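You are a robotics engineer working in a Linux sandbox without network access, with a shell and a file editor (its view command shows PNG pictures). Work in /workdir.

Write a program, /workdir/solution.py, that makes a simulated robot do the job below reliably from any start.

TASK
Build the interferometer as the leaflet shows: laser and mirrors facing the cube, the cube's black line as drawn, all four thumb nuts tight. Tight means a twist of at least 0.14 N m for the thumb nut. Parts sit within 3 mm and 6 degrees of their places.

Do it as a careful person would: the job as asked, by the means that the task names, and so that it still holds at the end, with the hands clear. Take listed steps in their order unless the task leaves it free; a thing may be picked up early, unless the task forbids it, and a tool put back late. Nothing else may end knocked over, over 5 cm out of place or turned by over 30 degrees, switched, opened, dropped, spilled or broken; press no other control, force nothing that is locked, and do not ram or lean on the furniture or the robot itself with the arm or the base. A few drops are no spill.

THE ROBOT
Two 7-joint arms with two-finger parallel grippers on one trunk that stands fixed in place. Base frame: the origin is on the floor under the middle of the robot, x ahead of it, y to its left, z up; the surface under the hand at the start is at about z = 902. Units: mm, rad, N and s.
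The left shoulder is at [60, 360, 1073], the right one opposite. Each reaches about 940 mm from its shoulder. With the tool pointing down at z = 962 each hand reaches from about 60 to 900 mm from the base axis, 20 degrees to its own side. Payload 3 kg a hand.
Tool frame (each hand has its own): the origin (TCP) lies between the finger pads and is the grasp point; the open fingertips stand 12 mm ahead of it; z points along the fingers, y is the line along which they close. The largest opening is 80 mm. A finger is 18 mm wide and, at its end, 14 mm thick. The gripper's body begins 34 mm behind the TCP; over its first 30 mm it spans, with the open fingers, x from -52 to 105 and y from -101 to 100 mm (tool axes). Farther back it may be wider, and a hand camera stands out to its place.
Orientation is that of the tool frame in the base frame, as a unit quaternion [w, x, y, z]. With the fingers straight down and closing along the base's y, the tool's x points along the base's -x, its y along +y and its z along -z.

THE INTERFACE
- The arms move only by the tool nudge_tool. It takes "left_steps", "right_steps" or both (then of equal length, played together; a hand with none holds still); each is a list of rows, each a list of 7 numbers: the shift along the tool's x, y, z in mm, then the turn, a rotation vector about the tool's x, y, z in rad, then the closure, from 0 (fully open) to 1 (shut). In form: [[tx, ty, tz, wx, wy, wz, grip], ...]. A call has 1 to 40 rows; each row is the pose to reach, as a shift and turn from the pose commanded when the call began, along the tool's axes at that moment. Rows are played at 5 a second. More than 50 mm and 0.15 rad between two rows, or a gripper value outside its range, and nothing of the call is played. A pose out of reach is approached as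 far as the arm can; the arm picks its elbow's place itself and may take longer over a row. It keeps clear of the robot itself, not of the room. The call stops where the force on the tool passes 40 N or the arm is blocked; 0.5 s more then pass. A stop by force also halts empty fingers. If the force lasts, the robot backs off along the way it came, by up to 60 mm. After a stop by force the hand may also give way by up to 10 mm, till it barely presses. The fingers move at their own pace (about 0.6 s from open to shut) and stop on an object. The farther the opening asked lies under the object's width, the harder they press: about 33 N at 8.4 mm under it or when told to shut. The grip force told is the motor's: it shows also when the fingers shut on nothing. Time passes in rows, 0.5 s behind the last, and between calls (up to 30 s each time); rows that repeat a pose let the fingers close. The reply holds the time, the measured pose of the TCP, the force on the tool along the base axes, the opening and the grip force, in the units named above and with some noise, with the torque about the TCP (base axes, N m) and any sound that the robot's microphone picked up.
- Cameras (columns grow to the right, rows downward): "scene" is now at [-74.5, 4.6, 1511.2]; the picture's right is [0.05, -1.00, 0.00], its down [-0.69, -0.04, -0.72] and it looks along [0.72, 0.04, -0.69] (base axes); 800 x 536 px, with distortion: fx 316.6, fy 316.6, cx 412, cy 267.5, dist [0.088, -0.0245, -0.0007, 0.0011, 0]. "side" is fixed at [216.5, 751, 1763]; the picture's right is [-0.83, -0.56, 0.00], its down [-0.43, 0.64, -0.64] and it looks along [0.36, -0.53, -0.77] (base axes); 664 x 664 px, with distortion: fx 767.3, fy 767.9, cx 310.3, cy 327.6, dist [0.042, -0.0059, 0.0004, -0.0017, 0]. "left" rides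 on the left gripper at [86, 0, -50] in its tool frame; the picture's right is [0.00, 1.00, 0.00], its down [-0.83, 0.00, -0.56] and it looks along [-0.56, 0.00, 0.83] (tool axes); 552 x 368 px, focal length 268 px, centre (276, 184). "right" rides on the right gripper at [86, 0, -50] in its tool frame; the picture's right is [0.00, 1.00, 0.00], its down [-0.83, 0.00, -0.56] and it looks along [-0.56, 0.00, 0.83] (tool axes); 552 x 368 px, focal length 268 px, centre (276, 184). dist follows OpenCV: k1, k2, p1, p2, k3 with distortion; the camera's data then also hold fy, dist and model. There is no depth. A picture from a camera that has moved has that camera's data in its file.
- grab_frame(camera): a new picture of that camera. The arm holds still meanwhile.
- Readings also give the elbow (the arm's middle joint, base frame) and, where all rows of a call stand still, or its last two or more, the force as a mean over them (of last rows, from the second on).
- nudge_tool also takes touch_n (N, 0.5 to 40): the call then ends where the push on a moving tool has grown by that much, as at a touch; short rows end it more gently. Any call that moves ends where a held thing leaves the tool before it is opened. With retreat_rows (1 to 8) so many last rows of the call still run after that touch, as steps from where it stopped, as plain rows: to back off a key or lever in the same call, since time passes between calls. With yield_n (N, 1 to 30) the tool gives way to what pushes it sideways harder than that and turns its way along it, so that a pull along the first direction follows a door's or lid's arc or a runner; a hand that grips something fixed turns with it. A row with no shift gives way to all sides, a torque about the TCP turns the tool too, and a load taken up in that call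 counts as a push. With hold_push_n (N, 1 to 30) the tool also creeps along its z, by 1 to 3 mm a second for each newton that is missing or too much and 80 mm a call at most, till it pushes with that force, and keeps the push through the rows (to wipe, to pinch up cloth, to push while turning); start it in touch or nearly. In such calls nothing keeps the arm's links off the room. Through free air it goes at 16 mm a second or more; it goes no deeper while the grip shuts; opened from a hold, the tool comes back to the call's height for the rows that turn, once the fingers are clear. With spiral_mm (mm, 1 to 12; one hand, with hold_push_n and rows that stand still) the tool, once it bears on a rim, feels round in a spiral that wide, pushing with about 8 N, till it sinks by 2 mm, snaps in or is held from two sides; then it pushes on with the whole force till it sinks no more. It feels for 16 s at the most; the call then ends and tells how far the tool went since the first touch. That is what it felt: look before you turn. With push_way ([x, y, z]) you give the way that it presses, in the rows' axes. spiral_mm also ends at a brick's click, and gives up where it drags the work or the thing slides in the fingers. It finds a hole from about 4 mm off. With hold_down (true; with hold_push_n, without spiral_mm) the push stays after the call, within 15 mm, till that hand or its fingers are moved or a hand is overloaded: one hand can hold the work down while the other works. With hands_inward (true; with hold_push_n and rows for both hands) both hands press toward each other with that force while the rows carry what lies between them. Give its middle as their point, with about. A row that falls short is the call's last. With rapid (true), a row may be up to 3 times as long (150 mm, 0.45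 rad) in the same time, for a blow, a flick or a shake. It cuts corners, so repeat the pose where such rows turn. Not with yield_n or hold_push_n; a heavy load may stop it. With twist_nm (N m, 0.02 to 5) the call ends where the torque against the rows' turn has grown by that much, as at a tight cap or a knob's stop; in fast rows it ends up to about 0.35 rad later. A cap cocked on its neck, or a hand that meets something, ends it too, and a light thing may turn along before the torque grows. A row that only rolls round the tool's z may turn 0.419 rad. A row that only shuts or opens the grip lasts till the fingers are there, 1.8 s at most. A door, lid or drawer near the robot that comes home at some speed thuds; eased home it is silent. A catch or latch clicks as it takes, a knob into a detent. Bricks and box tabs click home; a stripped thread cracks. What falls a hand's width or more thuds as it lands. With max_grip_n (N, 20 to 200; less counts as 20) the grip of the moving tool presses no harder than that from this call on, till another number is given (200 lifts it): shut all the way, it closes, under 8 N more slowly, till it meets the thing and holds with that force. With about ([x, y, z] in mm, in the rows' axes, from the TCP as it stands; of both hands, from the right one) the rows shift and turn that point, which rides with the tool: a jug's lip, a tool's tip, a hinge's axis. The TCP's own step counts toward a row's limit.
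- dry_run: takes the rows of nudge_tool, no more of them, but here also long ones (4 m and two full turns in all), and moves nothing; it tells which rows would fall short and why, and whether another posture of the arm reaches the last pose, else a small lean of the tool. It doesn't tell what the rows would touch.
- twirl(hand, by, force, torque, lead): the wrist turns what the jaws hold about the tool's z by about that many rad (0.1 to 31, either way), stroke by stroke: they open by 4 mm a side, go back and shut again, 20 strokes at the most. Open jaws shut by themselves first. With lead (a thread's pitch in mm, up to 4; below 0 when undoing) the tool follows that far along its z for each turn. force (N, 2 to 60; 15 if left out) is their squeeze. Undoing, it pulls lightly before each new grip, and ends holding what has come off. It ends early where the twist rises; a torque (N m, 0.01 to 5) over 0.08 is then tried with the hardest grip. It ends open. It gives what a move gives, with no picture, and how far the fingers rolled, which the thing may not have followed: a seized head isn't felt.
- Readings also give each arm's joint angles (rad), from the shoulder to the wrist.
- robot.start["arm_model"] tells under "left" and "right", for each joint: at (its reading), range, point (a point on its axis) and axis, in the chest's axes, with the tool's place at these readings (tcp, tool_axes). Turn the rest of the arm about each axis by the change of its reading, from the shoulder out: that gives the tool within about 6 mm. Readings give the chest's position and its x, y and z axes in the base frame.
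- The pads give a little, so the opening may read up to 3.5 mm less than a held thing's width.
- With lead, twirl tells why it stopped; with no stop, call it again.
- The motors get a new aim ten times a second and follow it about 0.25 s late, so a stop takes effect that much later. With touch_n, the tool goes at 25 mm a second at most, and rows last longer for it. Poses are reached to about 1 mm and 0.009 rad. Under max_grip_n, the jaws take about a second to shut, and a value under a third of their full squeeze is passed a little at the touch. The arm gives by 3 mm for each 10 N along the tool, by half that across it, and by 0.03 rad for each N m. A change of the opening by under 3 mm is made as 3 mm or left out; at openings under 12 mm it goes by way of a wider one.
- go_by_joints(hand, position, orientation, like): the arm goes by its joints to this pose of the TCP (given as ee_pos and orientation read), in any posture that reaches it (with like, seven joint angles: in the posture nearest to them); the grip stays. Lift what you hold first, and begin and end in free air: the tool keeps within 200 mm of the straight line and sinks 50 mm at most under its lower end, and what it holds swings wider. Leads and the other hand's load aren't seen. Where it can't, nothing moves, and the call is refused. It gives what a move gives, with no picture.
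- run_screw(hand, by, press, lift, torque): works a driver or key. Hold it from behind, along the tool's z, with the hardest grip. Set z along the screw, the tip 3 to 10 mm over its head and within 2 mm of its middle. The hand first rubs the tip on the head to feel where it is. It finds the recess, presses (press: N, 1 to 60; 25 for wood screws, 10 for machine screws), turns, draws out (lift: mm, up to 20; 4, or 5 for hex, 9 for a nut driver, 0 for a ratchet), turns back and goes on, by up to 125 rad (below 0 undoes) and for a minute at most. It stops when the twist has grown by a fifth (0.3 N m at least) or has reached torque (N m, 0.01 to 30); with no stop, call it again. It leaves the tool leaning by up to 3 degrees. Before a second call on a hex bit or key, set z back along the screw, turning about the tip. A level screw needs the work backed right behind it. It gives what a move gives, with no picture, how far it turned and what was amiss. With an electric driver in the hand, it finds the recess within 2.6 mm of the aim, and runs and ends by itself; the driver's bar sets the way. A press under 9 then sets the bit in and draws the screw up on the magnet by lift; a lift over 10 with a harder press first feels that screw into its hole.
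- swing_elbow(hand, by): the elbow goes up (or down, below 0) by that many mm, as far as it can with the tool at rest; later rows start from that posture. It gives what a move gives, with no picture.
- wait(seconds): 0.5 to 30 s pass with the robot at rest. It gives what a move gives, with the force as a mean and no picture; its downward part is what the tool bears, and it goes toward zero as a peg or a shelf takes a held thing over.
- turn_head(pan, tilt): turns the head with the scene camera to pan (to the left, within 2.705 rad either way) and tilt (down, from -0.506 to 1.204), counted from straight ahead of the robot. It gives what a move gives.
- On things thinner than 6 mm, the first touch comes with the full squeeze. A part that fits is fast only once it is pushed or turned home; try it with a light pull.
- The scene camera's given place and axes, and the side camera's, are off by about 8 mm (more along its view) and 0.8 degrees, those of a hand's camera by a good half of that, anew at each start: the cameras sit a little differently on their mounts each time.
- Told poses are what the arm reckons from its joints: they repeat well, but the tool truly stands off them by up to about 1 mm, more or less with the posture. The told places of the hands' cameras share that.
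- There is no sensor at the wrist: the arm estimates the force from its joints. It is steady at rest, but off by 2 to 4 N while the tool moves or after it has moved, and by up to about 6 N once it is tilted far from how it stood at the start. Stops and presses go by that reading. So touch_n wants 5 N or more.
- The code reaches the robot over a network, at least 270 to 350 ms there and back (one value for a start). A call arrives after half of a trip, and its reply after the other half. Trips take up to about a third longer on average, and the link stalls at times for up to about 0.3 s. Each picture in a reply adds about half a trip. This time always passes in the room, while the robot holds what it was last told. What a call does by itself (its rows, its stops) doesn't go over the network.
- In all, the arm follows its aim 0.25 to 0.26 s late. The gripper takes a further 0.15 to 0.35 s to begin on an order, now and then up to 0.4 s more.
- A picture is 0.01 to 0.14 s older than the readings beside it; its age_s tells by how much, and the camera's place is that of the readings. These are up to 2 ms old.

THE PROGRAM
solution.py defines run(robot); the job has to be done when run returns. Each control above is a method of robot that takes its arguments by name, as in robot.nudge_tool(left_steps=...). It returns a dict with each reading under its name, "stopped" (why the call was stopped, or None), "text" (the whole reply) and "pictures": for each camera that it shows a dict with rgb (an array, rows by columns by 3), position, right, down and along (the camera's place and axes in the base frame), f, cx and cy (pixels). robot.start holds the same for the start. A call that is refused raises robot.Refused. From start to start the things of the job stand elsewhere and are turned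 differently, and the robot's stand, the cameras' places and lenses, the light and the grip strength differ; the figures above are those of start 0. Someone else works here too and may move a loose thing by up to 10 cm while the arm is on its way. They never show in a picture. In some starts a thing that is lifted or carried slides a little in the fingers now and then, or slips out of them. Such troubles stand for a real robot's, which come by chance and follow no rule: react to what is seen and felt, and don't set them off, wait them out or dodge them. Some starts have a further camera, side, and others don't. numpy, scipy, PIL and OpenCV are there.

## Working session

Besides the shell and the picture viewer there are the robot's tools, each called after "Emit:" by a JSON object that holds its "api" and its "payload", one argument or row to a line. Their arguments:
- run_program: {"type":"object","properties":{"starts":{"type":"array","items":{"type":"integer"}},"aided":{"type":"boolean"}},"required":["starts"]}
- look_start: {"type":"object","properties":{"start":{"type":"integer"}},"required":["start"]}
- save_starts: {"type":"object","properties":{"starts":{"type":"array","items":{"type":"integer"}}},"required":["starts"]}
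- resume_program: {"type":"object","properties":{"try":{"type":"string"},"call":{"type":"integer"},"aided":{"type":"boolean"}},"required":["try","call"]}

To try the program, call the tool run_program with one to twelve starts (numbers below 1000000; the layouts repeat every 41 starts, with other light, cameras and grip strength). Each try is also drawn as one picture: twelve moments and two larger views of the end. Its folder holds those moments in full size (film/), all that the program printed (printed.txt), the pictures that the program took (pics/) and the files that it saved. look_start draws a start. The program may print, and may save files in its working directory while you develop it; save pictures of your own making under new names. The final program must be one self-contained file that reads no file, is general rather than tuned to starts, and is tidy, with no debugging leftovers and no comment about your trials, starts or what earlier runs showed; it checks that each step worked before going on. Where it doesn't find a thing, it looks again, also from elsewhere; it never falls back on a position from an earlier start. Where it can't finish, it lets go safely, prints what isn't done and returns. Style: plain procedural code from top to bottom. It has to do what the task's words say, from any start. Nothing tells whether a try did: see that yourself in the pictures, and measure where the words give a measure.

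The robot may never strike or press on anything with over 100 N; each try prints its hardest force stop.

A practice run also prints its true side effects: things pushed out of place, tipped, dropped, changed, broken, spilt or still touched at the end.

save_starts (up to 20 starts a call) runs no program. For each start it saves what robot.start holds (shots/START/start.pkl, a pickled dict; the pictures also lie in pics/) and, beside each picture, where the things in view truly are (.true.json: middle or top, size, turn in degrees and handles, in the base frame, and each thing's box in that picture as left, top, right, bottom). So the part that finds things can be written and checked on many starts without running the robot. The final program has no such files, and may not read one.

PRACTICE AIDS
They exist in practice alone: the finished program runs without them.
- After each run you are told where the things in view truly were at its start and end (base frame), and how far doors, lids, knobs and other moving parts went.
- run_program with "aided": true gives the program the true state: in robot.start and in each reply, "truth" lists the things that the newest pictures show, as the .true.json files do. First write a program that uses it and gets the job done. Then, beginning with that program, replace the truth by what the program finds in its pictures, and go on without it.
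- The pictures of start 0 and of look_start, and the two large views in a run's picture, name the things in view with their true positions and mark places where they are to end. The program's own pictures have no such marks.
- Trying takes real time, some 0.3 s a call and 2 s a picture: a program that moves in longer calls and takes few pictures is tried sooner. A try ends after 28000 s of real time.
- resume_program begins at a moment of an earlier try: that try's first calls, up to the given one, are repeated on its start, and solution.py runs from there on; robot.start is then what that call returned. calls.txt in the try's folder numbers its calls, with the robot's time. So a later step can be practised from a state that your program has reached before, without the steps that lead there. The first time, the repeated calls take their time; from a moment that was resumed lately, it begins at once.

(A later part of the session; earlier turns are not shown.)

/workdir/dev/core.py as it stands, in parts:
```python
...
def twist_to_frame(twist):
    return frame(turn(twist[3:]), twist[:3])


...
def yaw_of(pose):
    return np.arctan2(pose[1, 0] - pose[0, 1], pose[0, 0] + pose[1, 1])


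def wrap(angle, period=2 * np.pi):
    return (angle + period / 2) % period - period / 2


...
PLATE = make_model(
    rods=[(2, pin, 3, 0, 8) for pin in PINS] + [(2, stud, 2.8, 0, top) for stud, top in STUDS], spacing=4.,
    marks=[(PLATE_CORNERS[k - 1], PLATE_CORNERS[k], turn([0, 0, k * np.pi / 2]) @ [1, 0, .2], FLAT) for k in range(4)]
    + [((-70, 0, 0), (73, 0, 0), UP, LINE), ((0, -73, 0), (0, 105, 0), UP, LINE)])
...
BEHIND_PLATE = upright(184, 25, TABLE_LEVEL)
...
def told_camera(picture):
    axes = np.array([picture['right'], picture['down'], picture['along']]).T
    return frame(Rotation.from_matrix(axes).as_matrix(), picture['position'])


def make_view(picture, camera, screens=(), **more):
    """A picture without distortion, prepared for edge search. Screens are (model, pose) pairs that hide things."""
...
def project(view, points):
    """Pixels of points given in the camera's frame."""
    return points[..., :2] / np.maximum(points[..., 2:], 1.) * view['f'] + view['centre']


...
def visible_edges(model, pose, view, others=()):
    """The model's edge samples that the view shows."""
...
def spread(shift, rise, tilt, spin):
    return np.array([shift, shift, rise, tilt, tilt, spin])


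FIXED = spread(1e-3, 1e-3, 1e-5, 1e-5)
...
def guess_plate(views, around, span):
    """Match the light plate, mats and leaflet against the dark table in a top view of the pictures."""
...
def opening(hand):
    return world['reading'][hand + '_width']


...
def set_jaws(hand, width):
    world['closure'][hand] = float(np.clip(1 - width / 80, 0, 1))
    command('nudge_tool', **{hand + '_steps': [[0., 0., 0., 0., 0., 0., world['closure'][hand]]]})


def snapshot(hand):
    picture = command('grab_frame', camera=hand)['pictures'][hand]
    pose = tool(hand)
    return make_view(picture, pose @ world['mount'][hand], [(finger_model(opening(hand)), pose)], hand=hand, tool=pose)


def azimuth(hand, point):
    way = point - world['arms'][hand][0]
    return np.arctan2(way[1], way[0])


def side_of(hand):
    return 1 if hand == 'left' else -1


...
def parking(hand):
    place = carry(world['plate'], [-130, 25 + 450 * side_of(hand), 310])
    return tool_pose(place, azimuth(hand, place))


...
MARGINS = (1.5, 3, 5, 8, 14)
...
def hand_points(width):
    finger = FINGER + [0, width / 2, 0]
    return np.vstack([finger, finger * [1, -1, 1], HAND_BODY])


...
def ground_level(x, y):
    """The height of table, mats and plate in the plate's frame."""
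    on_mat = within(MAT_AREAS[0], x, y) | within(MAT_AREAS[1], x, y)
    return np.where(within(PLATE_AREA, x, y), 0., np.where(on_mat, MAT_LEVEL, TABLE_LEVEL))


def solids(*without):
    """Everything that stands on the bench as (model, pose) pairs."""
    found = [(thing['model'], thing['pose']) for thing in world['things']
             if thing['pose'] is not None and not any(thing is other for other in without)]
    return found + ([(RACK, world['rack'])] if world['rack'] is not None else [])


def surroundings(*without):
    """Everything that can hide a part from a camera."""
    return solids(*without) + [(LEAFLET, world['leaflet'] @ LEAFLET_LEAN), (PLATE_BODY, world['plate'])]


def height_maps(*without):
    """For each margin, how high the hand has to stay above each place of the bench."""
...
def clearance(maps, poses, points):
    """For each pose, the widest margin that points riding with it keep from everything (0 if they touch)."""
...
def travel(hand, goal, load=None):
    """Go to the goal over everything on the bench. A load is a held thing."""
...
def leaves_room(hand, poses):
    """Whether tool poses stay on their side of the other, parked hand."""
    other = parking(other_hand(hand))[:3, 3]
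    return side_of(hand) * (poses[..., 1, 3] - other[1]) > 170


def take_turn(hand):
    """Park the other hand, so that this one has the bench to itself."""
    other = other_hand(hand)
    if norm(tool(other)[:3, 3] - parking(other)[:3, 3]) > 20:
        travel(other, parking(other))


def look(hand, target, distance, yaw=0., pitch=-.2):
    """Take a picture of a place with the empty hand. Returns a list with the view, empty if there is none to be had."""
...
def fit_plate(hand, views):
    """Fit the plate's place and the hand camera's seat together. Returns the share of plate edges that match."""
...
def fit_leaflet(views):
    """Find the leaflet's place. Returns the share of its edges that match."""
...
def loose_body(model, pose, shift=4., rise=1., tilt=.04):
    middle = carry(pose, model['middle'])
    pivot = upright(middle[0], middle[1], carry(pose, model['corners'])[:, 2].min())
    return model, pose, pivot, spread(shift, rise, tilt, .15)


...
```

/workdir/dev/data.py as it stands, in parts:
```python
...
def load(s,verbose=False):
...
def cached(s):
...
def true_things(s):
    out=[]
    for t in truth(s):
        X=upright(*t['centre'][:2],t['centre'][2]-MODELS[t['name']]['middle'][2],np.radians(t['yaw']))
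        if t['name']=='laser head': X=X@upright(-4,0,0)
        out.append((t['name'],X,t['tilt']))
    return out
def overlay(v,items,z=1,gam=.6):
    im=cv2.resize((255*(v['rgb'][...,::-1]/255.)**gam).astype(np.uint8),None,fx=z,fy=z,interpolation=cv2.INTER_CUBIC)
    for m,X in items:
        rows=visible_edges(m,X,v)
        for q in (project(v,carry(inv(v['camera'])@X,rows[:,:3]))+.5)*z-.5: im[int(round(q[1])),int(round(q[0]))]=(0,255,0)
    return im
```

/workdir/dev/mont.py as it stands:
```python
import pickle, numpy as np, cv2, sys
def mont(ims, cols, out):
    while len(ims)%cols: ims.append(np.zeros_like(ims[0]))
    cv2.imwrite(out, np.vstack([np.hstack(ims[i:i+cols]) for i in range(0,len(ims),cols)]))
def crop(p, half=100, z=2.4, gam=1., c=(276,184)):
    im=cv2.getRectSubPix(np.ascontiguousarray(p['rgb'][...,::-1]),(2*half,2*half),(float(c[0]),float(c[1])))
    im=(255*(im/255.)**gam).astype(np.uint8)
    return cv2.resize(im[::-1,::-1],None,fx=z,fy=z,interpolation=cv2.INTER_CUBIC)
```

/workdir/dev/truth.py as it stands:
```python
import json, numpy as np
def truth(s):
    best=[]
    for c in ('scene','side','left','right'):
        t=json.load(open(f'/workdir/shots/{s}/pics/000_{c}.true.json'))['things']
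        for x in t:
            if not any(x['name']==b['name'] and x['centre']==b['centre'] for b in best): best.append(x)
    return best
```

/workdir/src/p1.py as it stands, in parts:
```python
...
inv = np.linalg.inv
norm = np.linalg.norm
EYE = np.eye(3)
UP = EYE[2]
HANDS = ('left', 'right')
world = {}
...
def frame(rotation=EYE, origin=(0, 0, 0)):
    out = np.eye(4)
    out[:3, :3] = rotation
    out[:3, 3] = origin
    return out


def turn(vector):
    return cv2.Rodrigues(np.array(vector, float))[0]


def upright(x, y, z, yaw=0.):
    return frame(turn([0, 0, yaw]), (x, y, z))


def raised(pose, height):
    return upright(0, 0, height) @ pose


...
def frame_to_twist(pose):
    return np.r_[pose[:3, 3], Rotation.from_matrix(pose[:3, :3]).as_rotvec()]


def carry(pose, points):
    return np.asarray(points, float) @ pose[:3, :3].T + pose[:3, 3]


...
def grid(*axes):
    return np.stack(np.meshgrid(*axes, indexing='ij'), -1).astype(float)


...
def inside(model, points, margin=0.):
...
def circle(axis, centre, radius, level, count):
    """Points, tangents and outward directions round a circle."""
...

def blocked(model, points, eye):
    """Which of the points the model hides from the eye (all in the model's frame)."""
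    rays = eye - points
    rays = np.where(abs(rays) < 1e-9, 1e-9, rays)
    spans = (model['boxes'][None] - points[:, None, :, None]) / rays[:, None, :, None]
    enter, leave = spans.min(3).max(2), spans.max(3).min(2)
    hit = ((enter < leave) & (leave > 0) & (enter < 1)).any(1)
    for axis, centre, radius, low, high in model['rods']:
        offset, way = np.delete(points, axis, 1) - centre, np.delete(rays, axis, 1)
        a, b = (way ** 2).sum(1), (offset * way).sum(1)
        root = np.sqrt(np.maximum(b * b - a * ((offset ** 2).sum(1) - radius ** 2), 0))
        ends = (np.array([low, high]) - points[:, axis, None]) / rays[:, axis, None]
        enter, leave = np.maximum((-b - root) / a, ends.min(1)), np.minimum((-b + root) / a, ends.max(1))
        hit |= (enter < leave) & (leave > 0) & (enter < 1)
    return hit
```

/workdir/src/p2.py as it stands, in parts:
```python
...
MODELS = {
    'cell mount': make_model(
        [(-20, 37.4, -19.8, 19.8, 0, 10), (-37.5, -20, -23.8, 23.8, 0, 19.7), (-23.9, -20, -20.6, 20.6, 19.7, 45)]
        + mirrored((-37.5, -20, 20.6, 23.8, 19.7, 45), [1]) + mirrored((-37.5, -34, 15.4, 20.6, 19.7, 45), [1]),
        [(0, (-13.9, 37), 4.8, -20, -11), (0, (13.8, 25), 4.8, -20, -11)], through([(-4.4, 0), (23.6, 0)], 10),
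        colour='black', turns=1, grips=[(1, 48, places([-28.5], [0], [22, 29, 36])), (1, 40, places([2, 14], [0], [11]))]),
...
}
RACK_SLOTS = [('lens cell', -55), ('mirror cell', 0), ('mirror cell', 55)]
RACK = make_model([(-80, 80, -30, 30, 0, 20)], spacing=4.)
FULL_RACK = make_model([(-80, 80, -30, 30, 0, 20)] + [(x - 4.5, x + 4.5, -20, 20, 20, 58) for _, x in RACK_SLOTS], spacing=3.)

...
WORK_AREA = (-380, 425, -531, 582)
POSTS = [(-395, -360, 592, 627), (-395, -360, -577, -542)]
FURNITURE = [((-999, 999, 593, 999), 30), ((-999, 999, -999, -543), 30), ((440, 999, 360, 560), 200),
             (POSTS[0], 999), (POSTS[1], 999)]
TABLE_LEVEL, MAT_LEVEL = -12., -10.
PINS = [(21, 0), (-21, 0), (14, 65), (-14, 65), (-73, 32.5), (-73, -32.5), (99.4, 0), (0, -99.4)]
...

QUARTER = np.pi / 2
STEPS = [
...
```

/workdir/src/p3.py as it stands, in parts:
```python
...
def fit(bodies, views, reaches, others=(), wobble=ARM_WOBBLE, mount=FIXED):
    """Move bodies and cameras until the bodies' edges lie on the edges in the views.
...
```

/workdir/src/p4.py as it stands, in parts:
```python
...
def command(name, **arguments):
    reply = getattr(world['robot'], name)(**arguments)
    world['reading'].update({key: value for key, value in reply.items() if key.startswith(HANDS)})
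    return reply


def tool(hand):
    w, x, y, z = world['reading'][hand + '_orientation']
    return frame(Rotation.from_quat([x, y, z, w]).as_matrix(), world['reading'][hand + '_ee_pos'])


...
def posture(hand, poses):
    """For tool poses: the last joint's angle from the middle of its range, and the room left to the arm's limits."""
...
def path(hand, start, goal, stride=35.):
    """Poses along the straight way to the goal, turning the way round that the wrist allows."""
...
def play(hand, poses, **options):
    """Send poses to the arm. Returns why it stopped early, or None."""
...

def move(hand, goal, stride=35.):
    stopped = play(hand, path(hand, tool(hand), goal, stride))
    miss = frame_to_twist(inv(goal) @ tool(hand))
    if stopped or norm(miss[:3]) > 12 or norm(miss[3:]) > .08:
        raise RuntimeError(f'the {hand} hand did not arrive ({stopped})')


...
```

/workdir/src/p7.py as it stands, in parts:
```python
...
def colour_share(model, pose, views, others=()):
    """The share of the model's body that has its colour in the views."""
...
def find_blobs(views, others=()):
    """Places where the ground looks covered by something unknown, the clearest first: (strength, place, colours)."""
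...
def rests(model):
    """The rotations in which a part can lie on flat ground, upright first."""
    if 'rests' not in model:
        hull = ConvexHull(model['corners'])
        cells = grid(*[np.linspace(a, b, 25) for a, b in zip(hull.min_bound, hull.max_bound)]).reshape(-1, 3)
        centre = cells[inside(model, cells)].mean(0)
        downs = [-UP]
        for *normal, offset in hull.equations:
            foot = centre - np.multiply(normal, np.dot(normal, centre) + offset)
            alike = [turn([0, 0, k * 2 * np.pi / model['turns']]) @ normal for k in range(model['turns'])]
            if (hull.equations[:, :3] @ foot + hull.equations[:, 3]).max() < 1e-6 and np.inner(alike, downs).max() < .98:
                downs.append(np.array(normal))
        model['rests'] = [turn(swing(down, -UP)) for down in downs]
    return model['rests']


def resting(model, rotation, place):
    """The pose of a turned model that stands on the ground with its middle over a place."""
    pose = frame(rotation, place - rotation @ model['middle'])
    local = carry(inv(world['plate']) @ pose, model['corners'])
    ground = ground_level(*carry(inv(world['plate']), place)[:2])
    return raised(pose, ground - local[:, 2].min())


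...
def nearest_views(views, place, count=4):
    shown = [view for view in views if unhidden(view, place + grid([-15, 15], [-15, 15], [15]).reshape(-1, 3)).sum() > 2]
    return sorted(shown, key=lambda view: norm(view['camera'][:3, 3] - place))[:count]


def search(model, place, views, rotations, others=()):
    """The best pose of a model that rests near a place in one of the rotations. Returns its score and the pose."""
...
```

```bash
cd /workdir; python - <<'EOF'
import re
s=open('src/p4.py').read()
s=s.replace('''def move(hand, goal, stride=35.):
    stopped = play(hand, path(hand, tool(hand), goal, stride))
    miss = frame_to_twist(inv(goal) @ tool(hand))
    if stopped or norm(miss[:3]) > 12 or norm(miss[3:]) > .08:
        raise RuntimeError(f'the {hand} hand did not arrive ({stopped})')
''','''def skeleton(hand, angles):
    """The places and axes of an arm's joints, and its tool's pose, at these joint angles."""
    arm = world['arm model'][hand]
    pose, places, axes = world['chest'], [], []
    for point, axis, change in zip(arm['point'], arm['axis'], angles - arm['at']):
        places.append(carry(pose, point))
        axes.append(pose[:3, :3] @ axis)
        rotation = turn(np.multiply(change, axis))
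        pose = pose @ frame(rotation, point - rotation @ point)
    return np.array(places), np.array(axes), pose @ frame(np.transpose(arm['tool_axes']), arm['tcp'])


def joints_for(hand, angles, goal):
    """Joint angles that reach a near goal with the least change, and the way they can change with the tool at rest."""
    for _ in range(3):
        places, axes, pose = skeleton(hand, angles)
        jacobian = np.c_[np.cross(axes, pose[:3, 3] - places) / 1000, axes].T
        miss = np.r_[(goal - pose)[:3, 3] / 1000, cv2.Rodrigues(goal[:3, :3] @ pose[:3, :3].T)[0].ravel()]
        angles = angles + jacobian.T @ np.linalg.solve(jacobian @ jacobian.T + 1e-5 * np.eye(6), miss)
    return angles, np.linalg.svd(jacobian)[2][-1]


def arm_is_free(hand, angles):
    """Whether the joints keep off their limits and the arm keeps off the bench's corner posts."""
    low, high = np.transpose(world['arm model'][hand]['range'])
    places, axes, _ = skeleton(hand, angles)
    shoulder, elbow, wrist = places[0], places[3], places[5]
    spine = [elbow + 55 * axes[3], elbow - 55 * axes[3], places[2], (shoulder + places[2]) / 2, *np.linspace(elbow, wrist, 7)]
    gaps = np.maximum(abs(carry(inv(world['plate']), spine)[:, None, :2] - POSTS) - POST_RADIUS, 0)
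    return (abs(angles - (low + high) / 2) < (high - low) / 2 - .07).all() and norm(gaps, axis=2).min() > 82


def forecast(hand, angles, poses):
    """How many of the poses the arm can follow from these joint angles, and how awkward it stands by then."""
    count = 0
    for pose in poses:
        following = joints_for(hand, angles, pose)[0]
        if not arm_is_free(hand, following):
            break
        angles, count = following, count + 1
    return count, abs(angles[2]) + abs(angles[4])


def arrange_elbow(hand, poses):
    """Swing the elbow, if need be, to where the arm can follow most of the poses. Returns how many that are."""
    angles = np.array(world['reading'][hand + '_joint angles'])
    count, awkward = forecast(hand, angles, poses)
    if count == len(poses) and awkward < 1:
        return count
    here, modelled = tool(hand), skeleton(hand, angles)[2]
    best = (100 * count - awkward + .3, count, [])
    for side in (1, -1):
        chain, way = [angles], side * joints_for(hand, angles, modelled)[1]
        for _ in range(14):
            following, onward = joints_for(hand, chain[-1] + .3 * way, modelled)
            if not arm_is_free(hand, following) and arm_is_free(hand, chain[-1]):
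                break
            chain, way = chain + [following], onward * np.sign(onward @ way)
            count, awkward = forecast(hand, following, poses)
            best = max(best, (100 * count - awkward - .02 * len(chain), count, chain[1:]), key=lambda option: option[0])
    x, y, z, w = Rotation.from_matrix(here[:3, :3]).as_quat()
    for following in best[2]:
        command('go_by_joints', hand=hand, position=here[:3, 3].tolist(), orientation=[w, x, y, z], like=following.tolist())
    return best[1]


def move(hand, goal, stride=35.):
    """Go straight to the goal through free air."""
    poses = path(hand, tool(hand), goal, stride)
    while len(poses):
        count = arrange_elbow(hand, poses)
        stopped = play(hand, poses[:count]) if count else 'no room for the arm'
        miss = frame_to_twist(inv(poses[count - 1]) @ tool(hand))
        if stopped or norm(miss[:3]) > 12 or norm(miss[3:]) > .08:
            raise RuntimeError(f'the {hand} hand did not arrive ({stopped})')
        poses = poses[count:]
''')
open('src/p4.py','w').write(s)
s=open('src/p2.py').read()
s=s.replace('''POSTS = [(-395, -360, 592, 627), (-395, -360, -577, -542)]
FURNITURE = [((-999, 999, 593, 999), 30), ((-999, 999, -999, -543), 30), ((440, 999, 360, 560), 200),
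             (POSTS[0], 999), (POSTS[1], 999)]
''','''POSTS, POST_RADIUS = [(-378, 610), (-378, -560)], 17
FURNITURE = [((-999, 999, 593, 999), 30), ((-999, 999, -999, -543), 30), ((440, 999, 360, 560), 200)] + [
    ((x - POST_RADIUS, x + POST_RADIUS, y - POST_RADIUS, y + POST_RADIUS), 999) for x, y in POSTS]
''')
i=s.index('QUARTER = ')
s=s[:i]+'''# The leaflet's steps: the part, its place, how far it is lowered from its first touch, and the step that it sits in.
QUARTER = np.pi / 2
STEPS = [
    ('cell mount', upright(103.8, 0, 0), 25, None),
    ('cell mount', upright(0, -103.8, 0, -QUARTER), 25, None),
    ('thumb nut', upright(127.4, 0, 10), 15, None),
    ('thumb nut', upright(0, -127.4, 10), 15, None),
    ('mirror cell', upright(74.9, 0, 20), 25, 0),
    ('mirror cell', upright(0, -74.9, 20, -QUARTER), 25, 1),
    ('prism table', upright(0, 0, 0, QUARTER), 10, None),
    ('splitter cube', upright(0, 0, 27.3, QUARTER), 5, 6),
    ('laser riser', upright(0, 147, 0, QUARTER), 78, None),
    ('laser head', upright(0, 147, 26.1, -QUARTER), 5, 8),
    ('clamp bridge', upright(0, 147, 26.1, QUARTER), 52, None),
    ('thumb nut', upright(23.5, 147, 62.1), 16, None),
    ('thumb nut', upright(-23.5, 147, 62.1), 16, None),
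    ('lens holder', upright(0, 65, 0, QUARTER), 10, None),
    ('lens cell', upright(0, 65, 20, QUARTER), 25, 13),
    ('viewing screen', upright(-73, 0, 0, QUARTER), 10, None),
]


'''
open('src/p2.py','w').write(s)
EOF
cat > src/p6.py <<'EOF'
# Planning how to take a part and where to put it

OPEN_TO_TAKE, OPEN_TO_LEAVE = 14, 8
PAD = grid(np.linspace(-8, 8, 5), [1], np.linspace(-5, 11, 5)).reshape(-1, 3)


def holds(model):
    """The ways to hold a part: tool poses in its frame, the widths gripped, and how insecure each way is."""
    if 'holds' not in model:
        found = []
        for axis, width, centres in model['grips']:
            hand = hand_points(width + 2)
            for centre, side, angle in itertools.product(centres, (1, -1), np.radians(np.arange(0, 360, 7.5))):
                across = side * EYE[axis]
                along = turn(angle * across) @ -EYE[axis - 1]
                pose = frame(np.c_[np.cross(across, along), across, along], centre - 3 * along)
                if not inside(model, carry(pose, hand), .5).any():
                    contact = inside(model, carry(pose, PAD * [1, width / 2 - 2, 1])).mean()
                    lever = norm(np.cross(across, centre_of_mass(model) - centre))
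                    found.append((pose, width, .5 * (1 - contact) + .008 * lever))
        model['holds'] = [np.array(column) for column in zip(*found)]
    return model['holds']


def hold_costs(hand, model, pose, maps, slack, tilt_cost, wanted=True):
    """For each hold, what it costs with the part at this pose, and which of the part's look-alike poses suits it best."""
    tools, widths, _ = holds(model)
    alike = np.array([pose @ upright(0, 0, 0, 2 * np.pi * k / model['turns']) for k in range(model['turns'])])
    poses = alike[:, None] @ tools
    tilt = np.arccos(np.clip(-poses[..., 2, 2], -1, 1))
    roll, room = posture(hand, poses)
    room = np.minimum(room, posture(hand, raised(poses, 80))[1])
    usable = (tilt < 1.15) & (room > 0) & leaves_room(hand, poses) & wanted
    margin = np.zeros(tilt.shape)
    for width in set(widths):
        chosen = usable & (widths == width)
        margin[chosen] = clearance(maps, poses[chosen], hand_points(min(width + slack, 80)))
    cost = tilt_cost * tilt + 1 / np.maximum(margin, 1) + .3 * np.maximum(1 - room / 25, 0) + .03 * abs(roll)
    cost[margin == 0] = np.inf
    return cost.min(0), alike[cost.argmin(0)]


def make_plan(hand, thing, taking, leaving, final):
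    """The cheapest hold for both ends of a move."""
    tools, widths, insecure = holds(thing['model'])
    cost = taking[0] + leaving[0] + insecure
    k = cost.argmin()
    return dict(cost=cost[k], hand=hand, thing=thing, hold=tools[k], width=widths[k], start=taking[1][k], end=leaving[1][k], final=final)


def free_spots(model, maps, near):
    """A few places of flat and free ground where a part can be set down: near a point, and where both hands reach."""
    local = grid(np.arange(-320, 180, 15), np.arange(-420, 480, 15), [0]).reshape(-1, 3)
    local[:, 2] = ground_level(local[:, 0], local[:, 1])
    ring = np.vstack([circle(2, (0, 0), share * model['radius'] + 4, 0, 16)[0] for share in (.3, .6, .9)])
    around = local[:, None] + ring
    flat = (ground_level(around[..., 0], around[..., 1]) == local[:, 2:]).all(1)
    spots = carry(world['plate'], local[flat])
    spots = spots[clearance(maps, [frame(EYE, spot) for spot in spots], 1.4 * ring + 5 * UP) >= MARGINS[-1]]
    chosen = []
    for wish in [near] + list(carry(world['plate'], [(-200, 25, 0), (-60, 300, 0), (-60, -250, 0), (-80, 170, 0), (-80, -120, 0)])):
        apart = [spot for spot in spots if all(norm(spot - other) > 60 for other in chosen)]
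        chosen += sorted(apart, key=lambda spot: norm(spot - wish))[:1]
    return chosen


def plan_move(thing, target):
    """Plan to bring a thing to its target, or else to set it down where it can be taken better."""
    model, maps = thing['model'], height_maps(thing)
    taking = {hand: hold_costs(hand, model, thing['pose'], maps, OPEN_TO_TAKE, .5) for hand in HANDS}
    placing = {hand: hold_costs(hand, model, target, maps, OPEN_TO_LEAVE, 1.5) for hand in HANDS}
    plans = [make_plan(hand, thing, taking[hand], placing[hand], True) for hand in HANDS]
    if min(plan['cost'] for plan in plans) > 1.6:
        middle = carry(thing['pose'], model['middle'])
        for spot, yaw in itertools.product(free_spots(model, maps, middle), np.arange(0, 2 * np.pi / model['turns'], np.pi / 4)):
            between = resting(model, turn([0, 0, yaw]), spot)
            onward = min(make_plan(hand, thing, hold_costs(hand, model, between, maps, OPEN_TO_TAKE, .5, placing[hand][0] < 1),
                                   placing[hand], True)['cost'] for hand in HANDS)
            for hand in HANDS:
                leaving = hold_costs(hand, model, between, maps, OPEN_TO_LEAVE, .5, taking[hand][0] < np.inf)
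                plans.append(make_plan(hand, thing, taking[hand], (leaving[0] + onward - .3, leaving[1]), False))
    return min(plans, key=lambda plan: plan['cost'])


EOF
python - <<'EOF'
s=open('/workdir/src/p7.py').read()
s=s.replace('''        hull = ConvexHull(model['corners'])
        cells = grid(*[np.linspace(a, b, 25) for a, b in zip(hull.min_bound, hull.max_bound)]).reshape(-1, 3)
        centre = cells[inside(model, cells)].mean(0)
        downs = [-UP]
''','''        hull, centre, downs = ConvexHull(model['corners']), centre_of_mass(model), [-UP]
''')
s=s.rstrip('\n')+'''


def add_rack(views, place):
    """Look for the rack with its three cells near a place."""
    score, pose = search(FULL_RACK, place, views, [EYE], surroundings())
    if score < .5:
        return
    cells = [thing for kind in ('lens cell', 'mirror cell') for thing in world['things'] if thing['kind'] == kind]
    options = []
    for rack in (pose, pose @ upright(0, 0, 0, np.pi)):
        poses = [rack @ upright(x, 0, RACK_FLOOR) for x in RACK_SLOTS]
        options.append((min(colour_share(cell['model'], at, views, [(RACK, rack)]) for cell, at in zip(cells, poses)), rack, poses))
    share, rack, poses = max(options, key=lambda option: option[0])
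    note('rack', score, share)  # DEV
    if share > .15:
        world['rack'] = rack
        for cell, at in zip(cells, poses):
            cell['pose'] = at


def missing(kind):
    return [thing for thing in world['things'] if thing['kind'] == kind and thing['pose'] is None]


def is_taken(points):
    """Whether a known thing stands on most of the points."""
    return any(inside(model, carry(inv(pose), points), 3.).mean() > .25 for model, pose in solids())


def accept(score, kind, pose):
    """Give a pose to a missing thing of this kind, unless another thing stands there."""
    if missing(kind) and not is_taken(carry(pose, MODELS[kind]['edges'][:, :3])):
        missing(kind)[0].update(pose=pose, score=score)


def identify(views, any_way_up=False):
    """Search the views for the things whose places aren't known."""
    doubtful = []
    for _, place, shares in find_blobs(views, surroundings()):
        near = nearest_views(views, place)
        if world['rack'] is None and shares['red'] > .3:
            middle = min(find_colour(near, 'red', place), key=lambda spot: norm(spot - place))
            add_rack(near, middle)
        coloured = max(shares[name] for name in ('red', 'blue', 'orange', 'brass', 'green')) > .5
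        guesses = []
        for kind, model in MODELS.items():
            likely = shares[model['colour']] > .15 or (model['colour'] in ('white', 'slate') and not coloured)
            if likely and missing(kind) and not is_taken(place + grid([0], [0], [3, 8])[0, 0]):
                score, pose = search(model, place, near, rests(model)[:None if any_way_up else 1], surroundings())
                guesses += [(score, kind, pose)] * bool(score > .5)
        doubtful += guesses
        if guesses and max(guess[0] for guess in guesses) > .72:
            accept(*max(guesses, key=lambda guess: guess[0]))
    for guess in sorted(doubtful, key=lambda guess: -guess[0]):
        accept(*guess)


'''
open('/workdir/src/p7.py','w').write(s)
s=open('/workdir/src/p1.py').read()
s=s.replace('''def blocked(model''','''def centre_of_mass(model):
    if 'centre of mass' not in model:
        cells = grid(*np.linspace(model['corners'].min(0), model['corners'].max(0), 25).T).reshape(-1, 3)
        model['centre of mass'] = cells[inside(model, cells)].mean(0)
    return model['centre of mass']


def blocked(model''')
open('/workdir/src/p1.py','w').write(s)
s=open('/workdir/src/p2.py').read()
s=s.replace("RACK_SLOTS = [('lens cell', -55), ('mirror cell', 0), ('mirror cell', 55)]","RACK_SLOTS, RACK_FLOOR = (-55, 0, 55), 4").replace("for _, x in RACK_SLOTS]","for x in RACK_SLOTS]")
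open('/workdir/src/p2.py','w').write(s)
EOF
python - <<'EOF'
import sys; sys.path.insert(0,'/workdir/dev')
from truth import truth
import numpy as np
for s in range(30):
    T=truth(s); L=[t for t in T if t['name']=='lens cell']; M=[t for t in T if t['name']=='mirror cell']
    print(s,[(t['centre'],t['yaw']) for t in L+M])
EOF
```

```text
0 [([704.0, -308.0, 933.0], -89.0), ([705.0, -363.0, 933.0], -89.0), ([707.0, -418.0, 933.0], -89.0)]
1 [([737.0, -305.0, 933.0], -86.0), ([741.0, -359.0, 933.0], -86.0), ([745.0, -414.0, 933.0], -86.0)]
2 [([710.0, -282.0, 933.0], -90.0), ([710.0, -337.0, 933.0], -90.0), ([710.0, -392.0, 933.0], -90.0)]
3 [([760.0, -132.0, 933.0], -90.0), ([760.0, -187.0, 933.0], -90.0), ([760.0, -242.0, 933.0], -90.0)]
4 [([726.0, -313.0, 933.0], -95.0), ([721.0, -368.0, 933.0], -95.0), ([717.0, -423.0, 933.0], -95.0)]
5 [([789.0, -274.0, 933.0], -87.0), ([792.0, -328.0, 933.0], -87.0), ([794.0, -383.0, 933.0], -87.0)]
6 [([710.0, -252.0, 933.0], -90.0), ([710.0, -307.0, 933.0], -90.0), ([710.0, -362.0, 933.0], -90.0)]
7 [([793.0, -211.0, 933.0], -87.0), ([796.0, -266.0, 933.0], -87.0), ([798.0, -321.0, 933.0], -87.0)]
8 [([747.0, -266.0, 933.0], -93.0), ([745.0, -321.0, 933.0], -93.0), ([742.0, -376.0, 933.0], -93.0)]
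9 [([583.0, -272.0, 933.0], -66.0), ([606.0, -323.0, 933.0], -66.0), ([628.0, -373.0, 933.0], -66.0)]
10 [([699.0, -306.0, 933.0], -96.0), ([693.0, -361.0, 933.0], -96.0), ([687.0, -416.0, 933.0], -96.0)]
11 [([658.0, -213.0, 933.0], -79.0), ([668.0, -267.0, 933.0], -79.0), ([678.0, -321.0, 933.0], -79.0)]
12 [([652.0, -393.0, 933.0], -95.0), ([647.0, -448.0, 933.0], -95.0), ([643.0, -503.0, 933.0], -95.0)]
13 [([662.0, -171.0, 933.0], -71.0), ([680.0, -223.0, 933.0], -71.0), ([697.0, -275.0, 933.0], -71.0)]
14 [([806.0, -311.0, 933.0], -89.0), ([808.0, -366.0, 933.0], -89.0), ([809.0, -421.0, 933.0], -89.0)]
15 [([662.0, -278.0, 933.0], -91.0), ([661.0, -333.0, 933.0], -91.0), ([659.0, -388.0, 933.0], -91.0)]
16 [([766.0, -332.0, 933.0], -82.0), ([774.0, -386.0, 933.0], -82.0), ([782.0, -440.0, 933.0], -82.0)]
17 [([653.0, -198.0, 933.0], -104.0), ([639.0, -251.0, 933.0], -104.0), ([626.0, -305.0, 933.0], -104.0)]
18 [([810.0, -282.0, 933.0], -90.0), ([810.0, -337.0, 933.0], -90.0), ([810.0, -392.0, 933.0], -90.0)]
19 [([693.0, -210.0, 933.0], -91.0), ([692.0, -265.0, 933.0], -91.0), ([691.0, -320.0, 933.0], -91.0)]
20 [([740.0, -309.0, 933.0], -91.0), ([739.0, -364.0, 933.0], -91.0), ([739.0, -419.0, 933.0], -91.0)]
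21 [([703.0, -160.0, 933.0], -97.0), ([696.0, -214.0, 933.0], -97.0), ([689.0, -269.0, 933.0], -97.0)]
22 [([749.0, -199.0, 933.0], -90.0), ([749.0, -254.0, 933.0], -90.0), ([749.0, -309.0, 933.0], -90.0)]
23 [([662.0, -234.0, 933.0], -88.0), ([664.0, -289.0, 933.0], -88.0), ([667.0, -344.0, 933.0], -88.0)]
24 [([721.0, -328.0, 933.0], -109.0), ([704.0, -380.0, 933.0], -109.0), ([686.0, -432.0, 933.0], -109.0)]
25 [([710.0, -209.0, 933.0], -91.0), ([709.0, -264.0, 933.0], -91.0), ([708.0, -319.0, 933.0], -91.0)]
26 [([731.0, -324.0, 933.0], -93.0), ([729.0, -379.0, 933.0], -93.0), ([726.0, -434.0, 933.0], -93.0)]
27 [([777.0, -207.0, 933.0], -89.0), ([778.0, -262.0, 933.0], -89.0), ([779.0, -317.0, 933.0], -89.0)]
28 [([810.0, -232.0, 933.0], -90.0), ([810.0, -287.0, 933.0], -90.0), ([810.0, -342.0, 933.0], -90.0)]
29 [([665.0, -141.0, 933.0], -52.0), ([699.0, -184.0, 933.0], -52.0), ([732.0, -228.0, 933.0], -52.0)]
```

```bash
cd /workdir; python - <<'EOF'
s=open('/workdir/src/p7.py').read()
s=s.replace('''            middle = min(find_colour(near, 'red', place), key=lambda spot: norm(spot - place))
            add_rack(near, middle)
''','''            add_rack(near, place)
''')
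open('/workdir/src/p7.py','w').write(s)
EOF
cat > src/p0dev.py <<'EOF'
EOF
rm src/p0dev.py
cat > src/dev_tools.py <<'EOF'
np.set_printoptions(precision=2, suppress=True, linewidth=200)
def note(*a):
    print(*[round(float(x), 2) if isinstance(x, (float, np.floating)) else x for x in a], flush=True)
def tw(pose):
    return (frame_to_twist(pose) * [1, 1, 1, 57.3, 57.3, 57.3]).round(1)
def keep(tag, view, items=()):
    im = cv2.resize((255 * (view['rgb'][..., ::-1] / 255.) ** .7).astype(np.uint8), None, fx=2, fy=2, interpolation=cv2.INTER_CUBIC)
    for m, X in items:
        rows = visible_edges(m, X, view, [(a, b) for a, b in items if b is not X])
        for q in (project(view, carry(inv(view['camera']) @ X, rows[:, :3])) + .5) * 2 - .5:
            im[int(round(q[1])), int(round(q[0]))] = (0, 255, 0)
    world['n'] = world.get('n', 0) + 1
    cv2.imwrite(f"k{world['n']:03d}_{tag}.jpg", im, [cv2.IMWRITE_JPEG_QUALITY, 93])
EOF
cat > dev/build.sh <<'EOF'
#!/bin/bash
cd /workdir/src; cat p[0-9]*.py dev_tools.py > /workdir/dev/core.py; cat /workdir/dev/core.py "$@" > /workdir/solution.py
EOF
dev/build.sh
cat > dev/t10.py <<'EOF'
from data import *
import time
for s in map(int,sys.argv[1:]):
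    V,sc=cached(s); t0=time.time(); sup=fit_leaflet(V); T=true_things(s)
    world['things']=[dict(kind=k,model=MODELS[k],pose=None) for k,*_ in STEPS]
    identify(V); t1=time.time()
    m1=[t['kind'] for t in world['things'] if t['pose'] is None]
    if m1: identify(V,True)
    out=[]
    for t in world['things']:
        if t['pose'] is None: out.append('MISSING '+t['kind']); continue
        X=t['pose']; m=t['model']
        e=min((norm((X-Y)[:3,3]),abs(np.degrees(wrap(yaw_of(X)-yaw_of(Y),2*np.pi/m['turns'])))) for k,Y,_ in T if k==t['kind'])
        if e[0]>2.5 or (e[1]>3 and m['turns']<9) or t.get('score',1)<.72: out.append('%s %.2f e%.1f %.1f'%(t['kind'],t.get('score',1),*e))
    print(s,round(t1-t0),round(time.time()-t1),m1,out,flush=True)
EOF
cd dev; export OMP_NUM_THREADS=1; (python t10.py 1 2 5 7 9 > /tmp/a.txt 2>&1 & python t10.py 13 14 20 28 > /tmp/b.txt 2>&1; wait); cat /tmp/a.txt /tmp/b.txt
```

```text
rack 0.82 0.57
1 39 0 [] ['viewing screen 0.66 e1.3 0.5']
rack 0.84 0.63
2 45 0 [] ['thumb nut 0.54 e2.2 2.3', 'viewing screen 0.68 e0.7 0.4']
rack 0.84 0.59
5 41 0 [] ['cell mount 0.72 e0.8 0.0']
rack 0.76 0.7
7 70 0 [] ['cell mount 0.71 e0.9 0.5', 'viewing screen 0.68 e0.7 0.3']
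9 55 8 ['lens cell'] ['mirror cell 0.67 e2.6 0.0', 'mirror cell 0.57 e4.0 0.3', 'lens holder 0.63 e2.2 0.0', 'MISSING lens cell', 'viewing screen 0.60 e1.2 0.3']
13 55 0 [] ['cell mount 0.63 e1.2 0.7', 'cell mount 0.62 e2.8 0.1', 'mirror cell 0.58 e0.7 0.9', 'mirror cell 0.54 e0.8 0.4', 'lens cell 0.51 e0.6 0.7']
rack 0.7 0.67
14 96 0 [] ['cell mount 0.67 e2.7 0.3', 'cell mount 0.55 e1.6 0.1', 'thumb nut 0.65 e1.2 1.1', 'lens holder 0.67 e2.3 0.1', 'viewing screen 0.55 e1.6 0.3']
rack 0.83 0.56
20 28 0 [] []
rack 0.83 0.7
28 56 0 [] ['viewing screen 0.64 e1.4 0.0']
```

```bash
cd /workdir/dev; cat > t11.py <<'EOF'
from data import *
ims=[]
for s in (9,13):
    V,sc=cached(s); sup=fit_leaflet(V); T=true_things(s)
    M=[X for k,X,_ in T if k=='mirror cell']; rack=raised(M[0],-4)
    B=[b for b in find_blobs(V,surroundings()) if b[2]['red']>.1]
    for h,p,sh in B:
        W=nearest_views(V,p); sco,X=search(FULL_RACK,p,W,[EYE],surroundings())
        print(s,round(h,2),p,round(sh['red'],2),sco,tw(inv(rack)@X), fit([loose_body(FULL_RACK,rack)],W,(4,3,2))['support'])
    W=nearest_views(V,rack[:3,3]); ims+= [overlay(v,[(FULL_RACK,rack)]) for v in W[:2]]
mont(ims,2,'/workdir/v/a.png')
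EOF
python t11.py
```

```text
9 1.68 [ 637.17 -366.53  902.67] 0.25 0.8221630455764785 [ -1.4  -0.1  -1.   -0.2  -0.4 179.8] [0.82]
9 1.56 [ 643.22 -396.52  902.71] 0.32 0.4792306639600764 [ 54.4  -0.3  -0.7  -1.6  -0.3 179.7] [0.82]
9 1.53 [ 616.1  -327.57  902.57] 0.22 0.8288867983821848 [ -1.3   0.1  -1.1   0.2  -0.5 179.9] [0.83]
13 1.93 [ 692.41 -222.52  904.75] 0.24 0.7398709770222874 [-0.7  0.6  0.8  0.3 -0.3 -0.4] [0.77]
13 1.75 [ 713.2  -273.61  904.9 ] 0.25 0.7561923372947563 [-0.4  0.3  0.6  0.2 -0.2 -0.4] [0.77]
13 1.71 [ 686.54 -189.5   904.68] 0.17 0.734089588958945 [ -0.4  -0.    1.2  -0.2  -0.6 179.7] [0.76]
```

View /workdir/v/a.png

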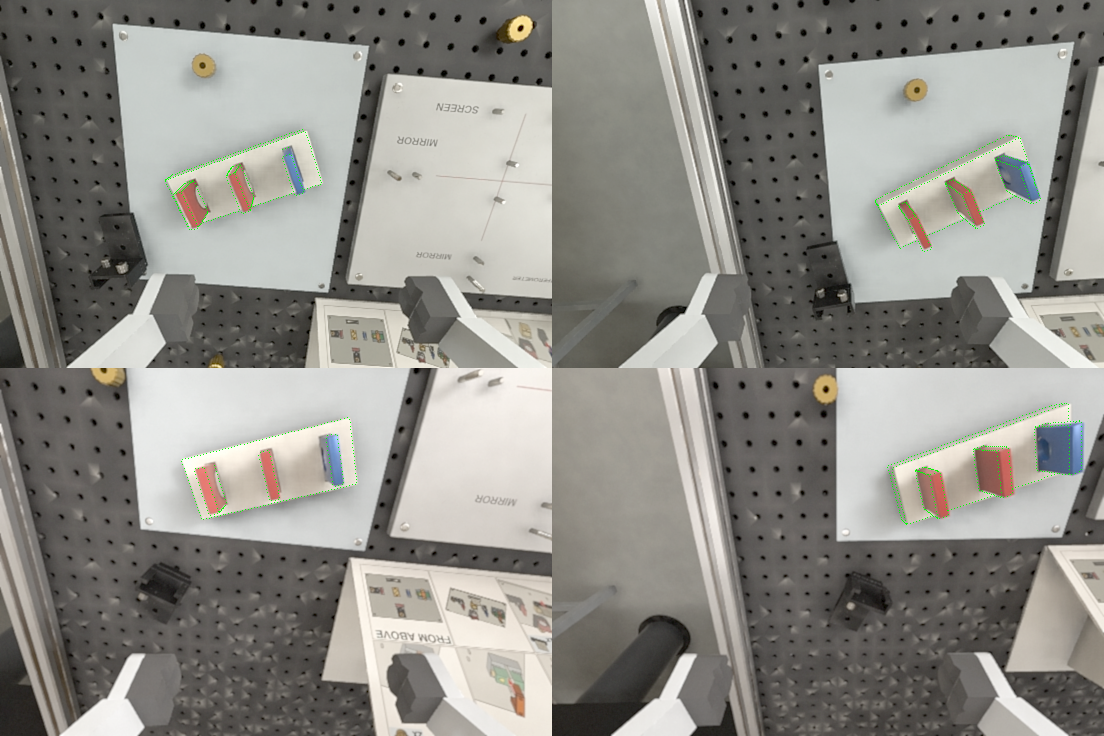

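```bash
cd /workdir; sed -i "s/if world\['rack'\] is None and shares\['red'\] > .3:/if world['rack'] is None and shares['red'] + shares['blue'] > .1:/" src/p7.py
cat > src/p8.py <<'EOF'
# Looking round

PLATE_LOOKS = [((10, 25), 330, 0, -.4), ((10, 25), 280, -1.1, -.2), ((20, 25), 290, .8, -.1), ((0, 0), 210, -.4, .15),
               ((-10, 40), 200, -1.7, -.4)]
BENCH_LOOKS = [(-220, 130), (-220, 400), (-30, 430), (-10, 260), (170, 290), (170, 450)]


def set_up(robot):
    start = robot.start
    world.update({'robot': robot, 'reading': dict(start), 'arm model': start['arm_model'], 'arms': {}, 'mount': {}, 'rack': None,
                  'chest': frame(np.transpose(start['chest axes']), start['chest position']), 'closure': dict.fromkeys(HANDS, 0.),
                  'things': [dict(kind=kind, model=MODELS[kind], pose=None, held=None, step=None) for kind, *_ in STEPS]})
    for hand in HANDS:
        places, axes, pose = skeleton(hand, np.array(start[hand + '_joint angles']))
        low, high = start['arm_model'][hand]['range'][6]
        world['arms'][hand] = (places[0], -np.sign(pose[:3, 2] @ axes[6]) * (low + high) / 2, (high - low) / 2)
        world['mount'][hand] = inv(tool(hand)) @ told_camera(start['pictures'][hand])


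def find_plate():
    picture = world['robot'].start['pictures']['scene']
    score, world['plate'] = guess_plate([make_view(picture, told_camera(picture))], upright(620, 0, 912), 260)
    world['leaflet'] = world['plate'] @ BEHIND_PLATE


def calibrate(hand):
    views = []
    for (x, y), distance, yaw, pitch in PLATE_LOOKS:
        views += look(hand, carry(world['plate'], [x, y, 0]), distance, side_of(hand) * yaw, pitch)
    if hand == HANDS[0]:
        world['plate'] = guess_plate(views, world['plate'], 48)[1]
    support = fit_plate(hand, views)
    note('plate', hand, support, tw(world['plate']))  # DEV
    return views


def survey(hand):
    views = []
    for x, y in BENCH_LOOKS:
        place = carry(world['plate'], [x, 25 + side_of(hand) * y, 0])
        views += look(hand, place, 290, -.5 * azimuth(hand, place), -.3)
    return views


# Taking and placing

def lower(hand, goal, touch=10.):
    """Go gently to the goal until the hand meets something. Returns how far above the goal it ended."""
    stopped = play(hand, path(hand, tool(hand), goal, 5.), touch_n=touch)
    note('   lower', stopped and stopped[:50], (tool(hand) - goal)[:3, 3], world['reading'][hand + '_ft_force'])  # DEV
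    return tool(hand)[2, 3] - goal[2, 3]


def settle(hand, goal):
    """Bring the tool closer to a goal than a single move does."""
    for attempt in range(6):
        miss = frame_to_twist(inv(goal) @ tool(hand))
        if norm((tool(hand) - goal)[:2, 3]) < .3 and norm(miss[:3]) < 1 and norm(miss[3:]) < .006:
            break
        play(hand, [upright(2 * np.cos(2.4 * attempt), 2 * np.sin(2.4 * attempt), 2) @ goal, goal, goal])
    note('   settle', attempt, (tool(hand) - goal)[:3, 3])  # DEV


def take(plan):
    hand, thing, hold = plan['hand'], plan['thing'], plan['hold']
    model = thing['model']
    take_turn(hand)
    if world['closure'][hand] > 0:
        set_jaws(hand, 80)
    grasp = plan['start'] @ hold
    travel(hand, raised(grasp, max(60, world['plate'][2, 3] + 85 - grasp[2, 3])))
    arrange_elbow(hand, path(hand, tool(hand), grasp))
    view = snapshot(hand)
    result = fit([loose_body(model, plan['start'], 4, .5, .03)], [view], (10, 6, 4, 3, 2), surroundings(thing), wobble=FIXED)
    pose = result['poses'][0]
    note('  look', result['support'][0], result['seen'][0], tw(inv(plan['start']) @ pose))  # DEV
    keep('look', view, [(model, pose)])  # DEV
    thing['pose'] = pose
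    set_jaws(hand, plan['width'] + OPEN_TO_TAKE)
    lower(hand, pose @ hold)
    set_jaws(hand, 0)
    view = snapshot(hand)
    across = view['tool'][:3, 1]
    centred = view['tool'] @ inv(hold)
    result = fit([loose_body(model, pose, 2, .3, .02)], [view], (8, 5, 3, 2), surroundings(thing), wobble=FIXED)
    thing['held'] = inv(view['tool']) @ result['poses'][0]
    note('  held', opening(hand), plan['width'], world['reading'][hand + '_grasp_force'], result['support'][0], result['seen'][0], tw(thing['held'] @ hold))  # DEV
    keep('held', view, [(model, result['poses'][0])])  # DEV
    move(hand, raised(tool(hand), 25), 12.)
    thing['pose'] = None


def put(plan, depth, base):
    hand, thing, target = plan['hand'], plan['thing'], plan['end']
    model = thing['model']
    travel(hand, raised(target, depth + 6) @ inv(thing['held']), thing)
    view = snapshot(hand)
    pose = view['tool'] @ thing['held']
    for zs in (2., .3):
        result = fit([(model, pose, view['tool'], np.array([2, .5, zs, .02, .04, .02]))], [view], (8, 5, 3, 2), surroundings(thing), wobble=FIXED)
        note('  again', opening(hand), result['support'][0], result['seen'][0], tw(inv(view['tool']) @ result['poses'][0] @ inv(thing['held'])))  # DEV
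    pose = result['poses'][0]
    thing['held'] = inv(view['tool']) @ pose
    placed = [other for other in world['things'] if other['step'] is not None]
    bodies = [(PLATE, world['plate'], world['plate'], FIXED)] + [loose_body(other['model'], other['pose'], .3, .1, .003) for other in placed]
    result = fit(bodies, [view], (5, 3, 2), [(model, pose)], wobble=spread(.6, .6, .002, .002))
    shift = view['camera'] @ inv(result['cameras'][0])
    for other, fitted in zip(placed, result['poses'][1:]):
        if other['step'] == base:
            target = fitted @ inv(world['plate'] @ STEPS[base][1]) @ target
    note('  target', result['support'], result['seen'], tw(inv(plan['end']) @ shift @ plan['end']), tw(inv(plan['end']) @ target))  # DEV
    keep('above', view, [(model, pose)] + [(b[0], shift @ p) for b, p in zip(bodies, result['poses'])])  # DEV
    goal = shift @ target @ inv(thing['held'])
    settle(hand, raised(goal, depth + 3))
    gap = lower(hand, raised(goal, -3)) - 3
    if thing['kind'] == 'thumb nut' and plan['final']:
        for k in range(4):
            reply = command('twirl', hand=hand, by=31, lead=1., torque=.2)
            note('  twirl', reply['stopped'], reply['text'][reply['text'].find('chest axes'):][70:], (tool(hand) - goal)[:3, 3])  # DEV
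            if k == 0: print(reply['text'])  # DEV
            if 'twist' in str(reply['stopped']): break
    set_jaws(hand, plan['width'] + OPEN_TO_LEAVE)
    move(hand, raised(tool(hand), 60), 15.)
    set_jaws(hand, 80)
    view = snapshot(hand)
    result = fit([loose_body(model, target, 3, 3, .03)], [view], (8, 5, 3, 2), surroundings(thing), wobble=FIXED)
    note('  done', gap, result['support'][0], result['seen'][0], tw(inv(shift @ target) @ result['poses'][0]))  # DEV
    keep('done', view, [(model, result['poses'][0])])  # DEV
    thing.update(pose=target, held=None)


def do_step(number):
    kind, place, depth, base = STEPS[number]
    for attempt in range(3):
        loose = [thing for thing in world['things'] if thing['kind'] == kind and thing['step'] is None and thing['pose'] is not None]
        plan = min((plan_move(thing, world['plate'] @ place) for thing in loose), key=lambda plan: plan['cost'])
        note(number, kind, plan['hand'], plan['final'], plan['cost'], plan['width'], plan['hold'][:3, 3], 'tilts', np.degrees([np.arccos(-(plan[k] @ plan['hold'])[2, 2]) for k in ('start', 'end')]))  # DEV
        take(plan)
        put(plan, depth if plan['final'] else 0, base if plan['final'] else None)
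        if plan['final']:
            plan['thing']['step'] = number
            return


def run(robot):
    set_up(robot)
    find_plate()
    for hand in HANDS:
        move(hand, parking(hand))
    views = []
    for hand in HANDS:
        views += calibrate(hand) + survey(hand)
    for view in views:
        view['camera'] = view['tool'] @ world['mount'][view['hand']]
    fit_leaflet(views)
    identify(views)
    for number in range(len(STEPS)):
        do_step(number)
    for hand in HANDS:
        travel(hand, parking(hand))


EOF
dev/build.sh
cat > dev/fake.py <<'EOF'
"""kinematic stand-in for planner tests"""
from data import *
import core
class Fake:
    def __init__(s,n):
        s.start=pickle.load(open(f'/workdir/shots/{n}/start.pkl','rb')); s.calls=0; s.joints=0
        s.q={h:np.array(s.start[h+'_joint angles']) for h in HANDS}; s.w={h:80. for h in HANDS}; s.bad=0
    def read(s):
        r={'stopped':None,'text':''}
        for h in HANDS:
            T=skeleton(h,s.q[h])[2]; x,y,z,w=Rotation.from_matrix(T[:3,:3]).as_quat()
            r.update({h+'_ee_pos':T[:3,3],h+'_orientation':[w,x,y,z],h+'_width':s.w[h],h+'_joint angles':s.q[h].copy()})
        return r
    def nudge_tool(s,**a):
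        s.calls+=1
        for h in HANDS:
            if h+'_steps' in a:
                base=tool(h); prev=np.zeros(6)
                for row in a[h+'_steps']:
                    row=np.array(row); assert norm(row[:3]-prev[:3])<=50 and Rotation.from_matrix(turn(row[3:6])@turn(prev[3:6]).T).magnitude()<=.15; prev=row
                    s.q[h]=joints_for(h,s.q[h],base@twist_to_frame(row[:6]))[0]; s.w[h]=80*(1-row[6]); s.bad+=not arm_is_free(h,s.q[h])
        return s.read()
    def go_by_joints(s,hand,position,orientation,like):
        s.joints+=1; s.q[hand]=np.array(like); return s.read()
def prepare(n):
    r=Fake(n); set_up(r); T=truth(n)
    world['plate']=upright(*PL[n],912); world['leaflet']=world['plate']@BEHIND_PLATE
    for k,X,tilt in true_things(n):
        m=missing(k)
        if m: m[0]['pose']=X
        if k=='lens cell': world['rack']=X@upright(55,0,-4)
    return r
G=pickle.load(open('/workdir/dev/guess.pkl','rb'))
EOF
cd dev; python -c "
import pickle
G=pickle.load(open('guess.pkl','rb')); print(type(G), list(G.items())[:2] if isinstance(G,dict) else G[:2])"
```

```text
<class 'dict'> [(0, array([[  1.,   0.,   0., 566.],
       [  0.,   1.,   0., -28.],
       [  0.,   0.,   1., 912.],
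       [  0.,   0.,   0.,   1.]])), (1, array([[ 9.99657325e-01,  2.61769483e-02,  0.00000000e+00,
         6.60000000e+02],
       [-2.61769483e-02,  9.99657325e-01,  0.00000000e+00,
        -9.00000000e+01],
       [ 0.00000000e+00,  0.00000000e+00,  1.00000000e+00,
         9.12000000e+02],
       [ 0.00000000e+00,  0.00000000e+00,  0.00000000e+00,
         1.00000000e+00]]))]
```

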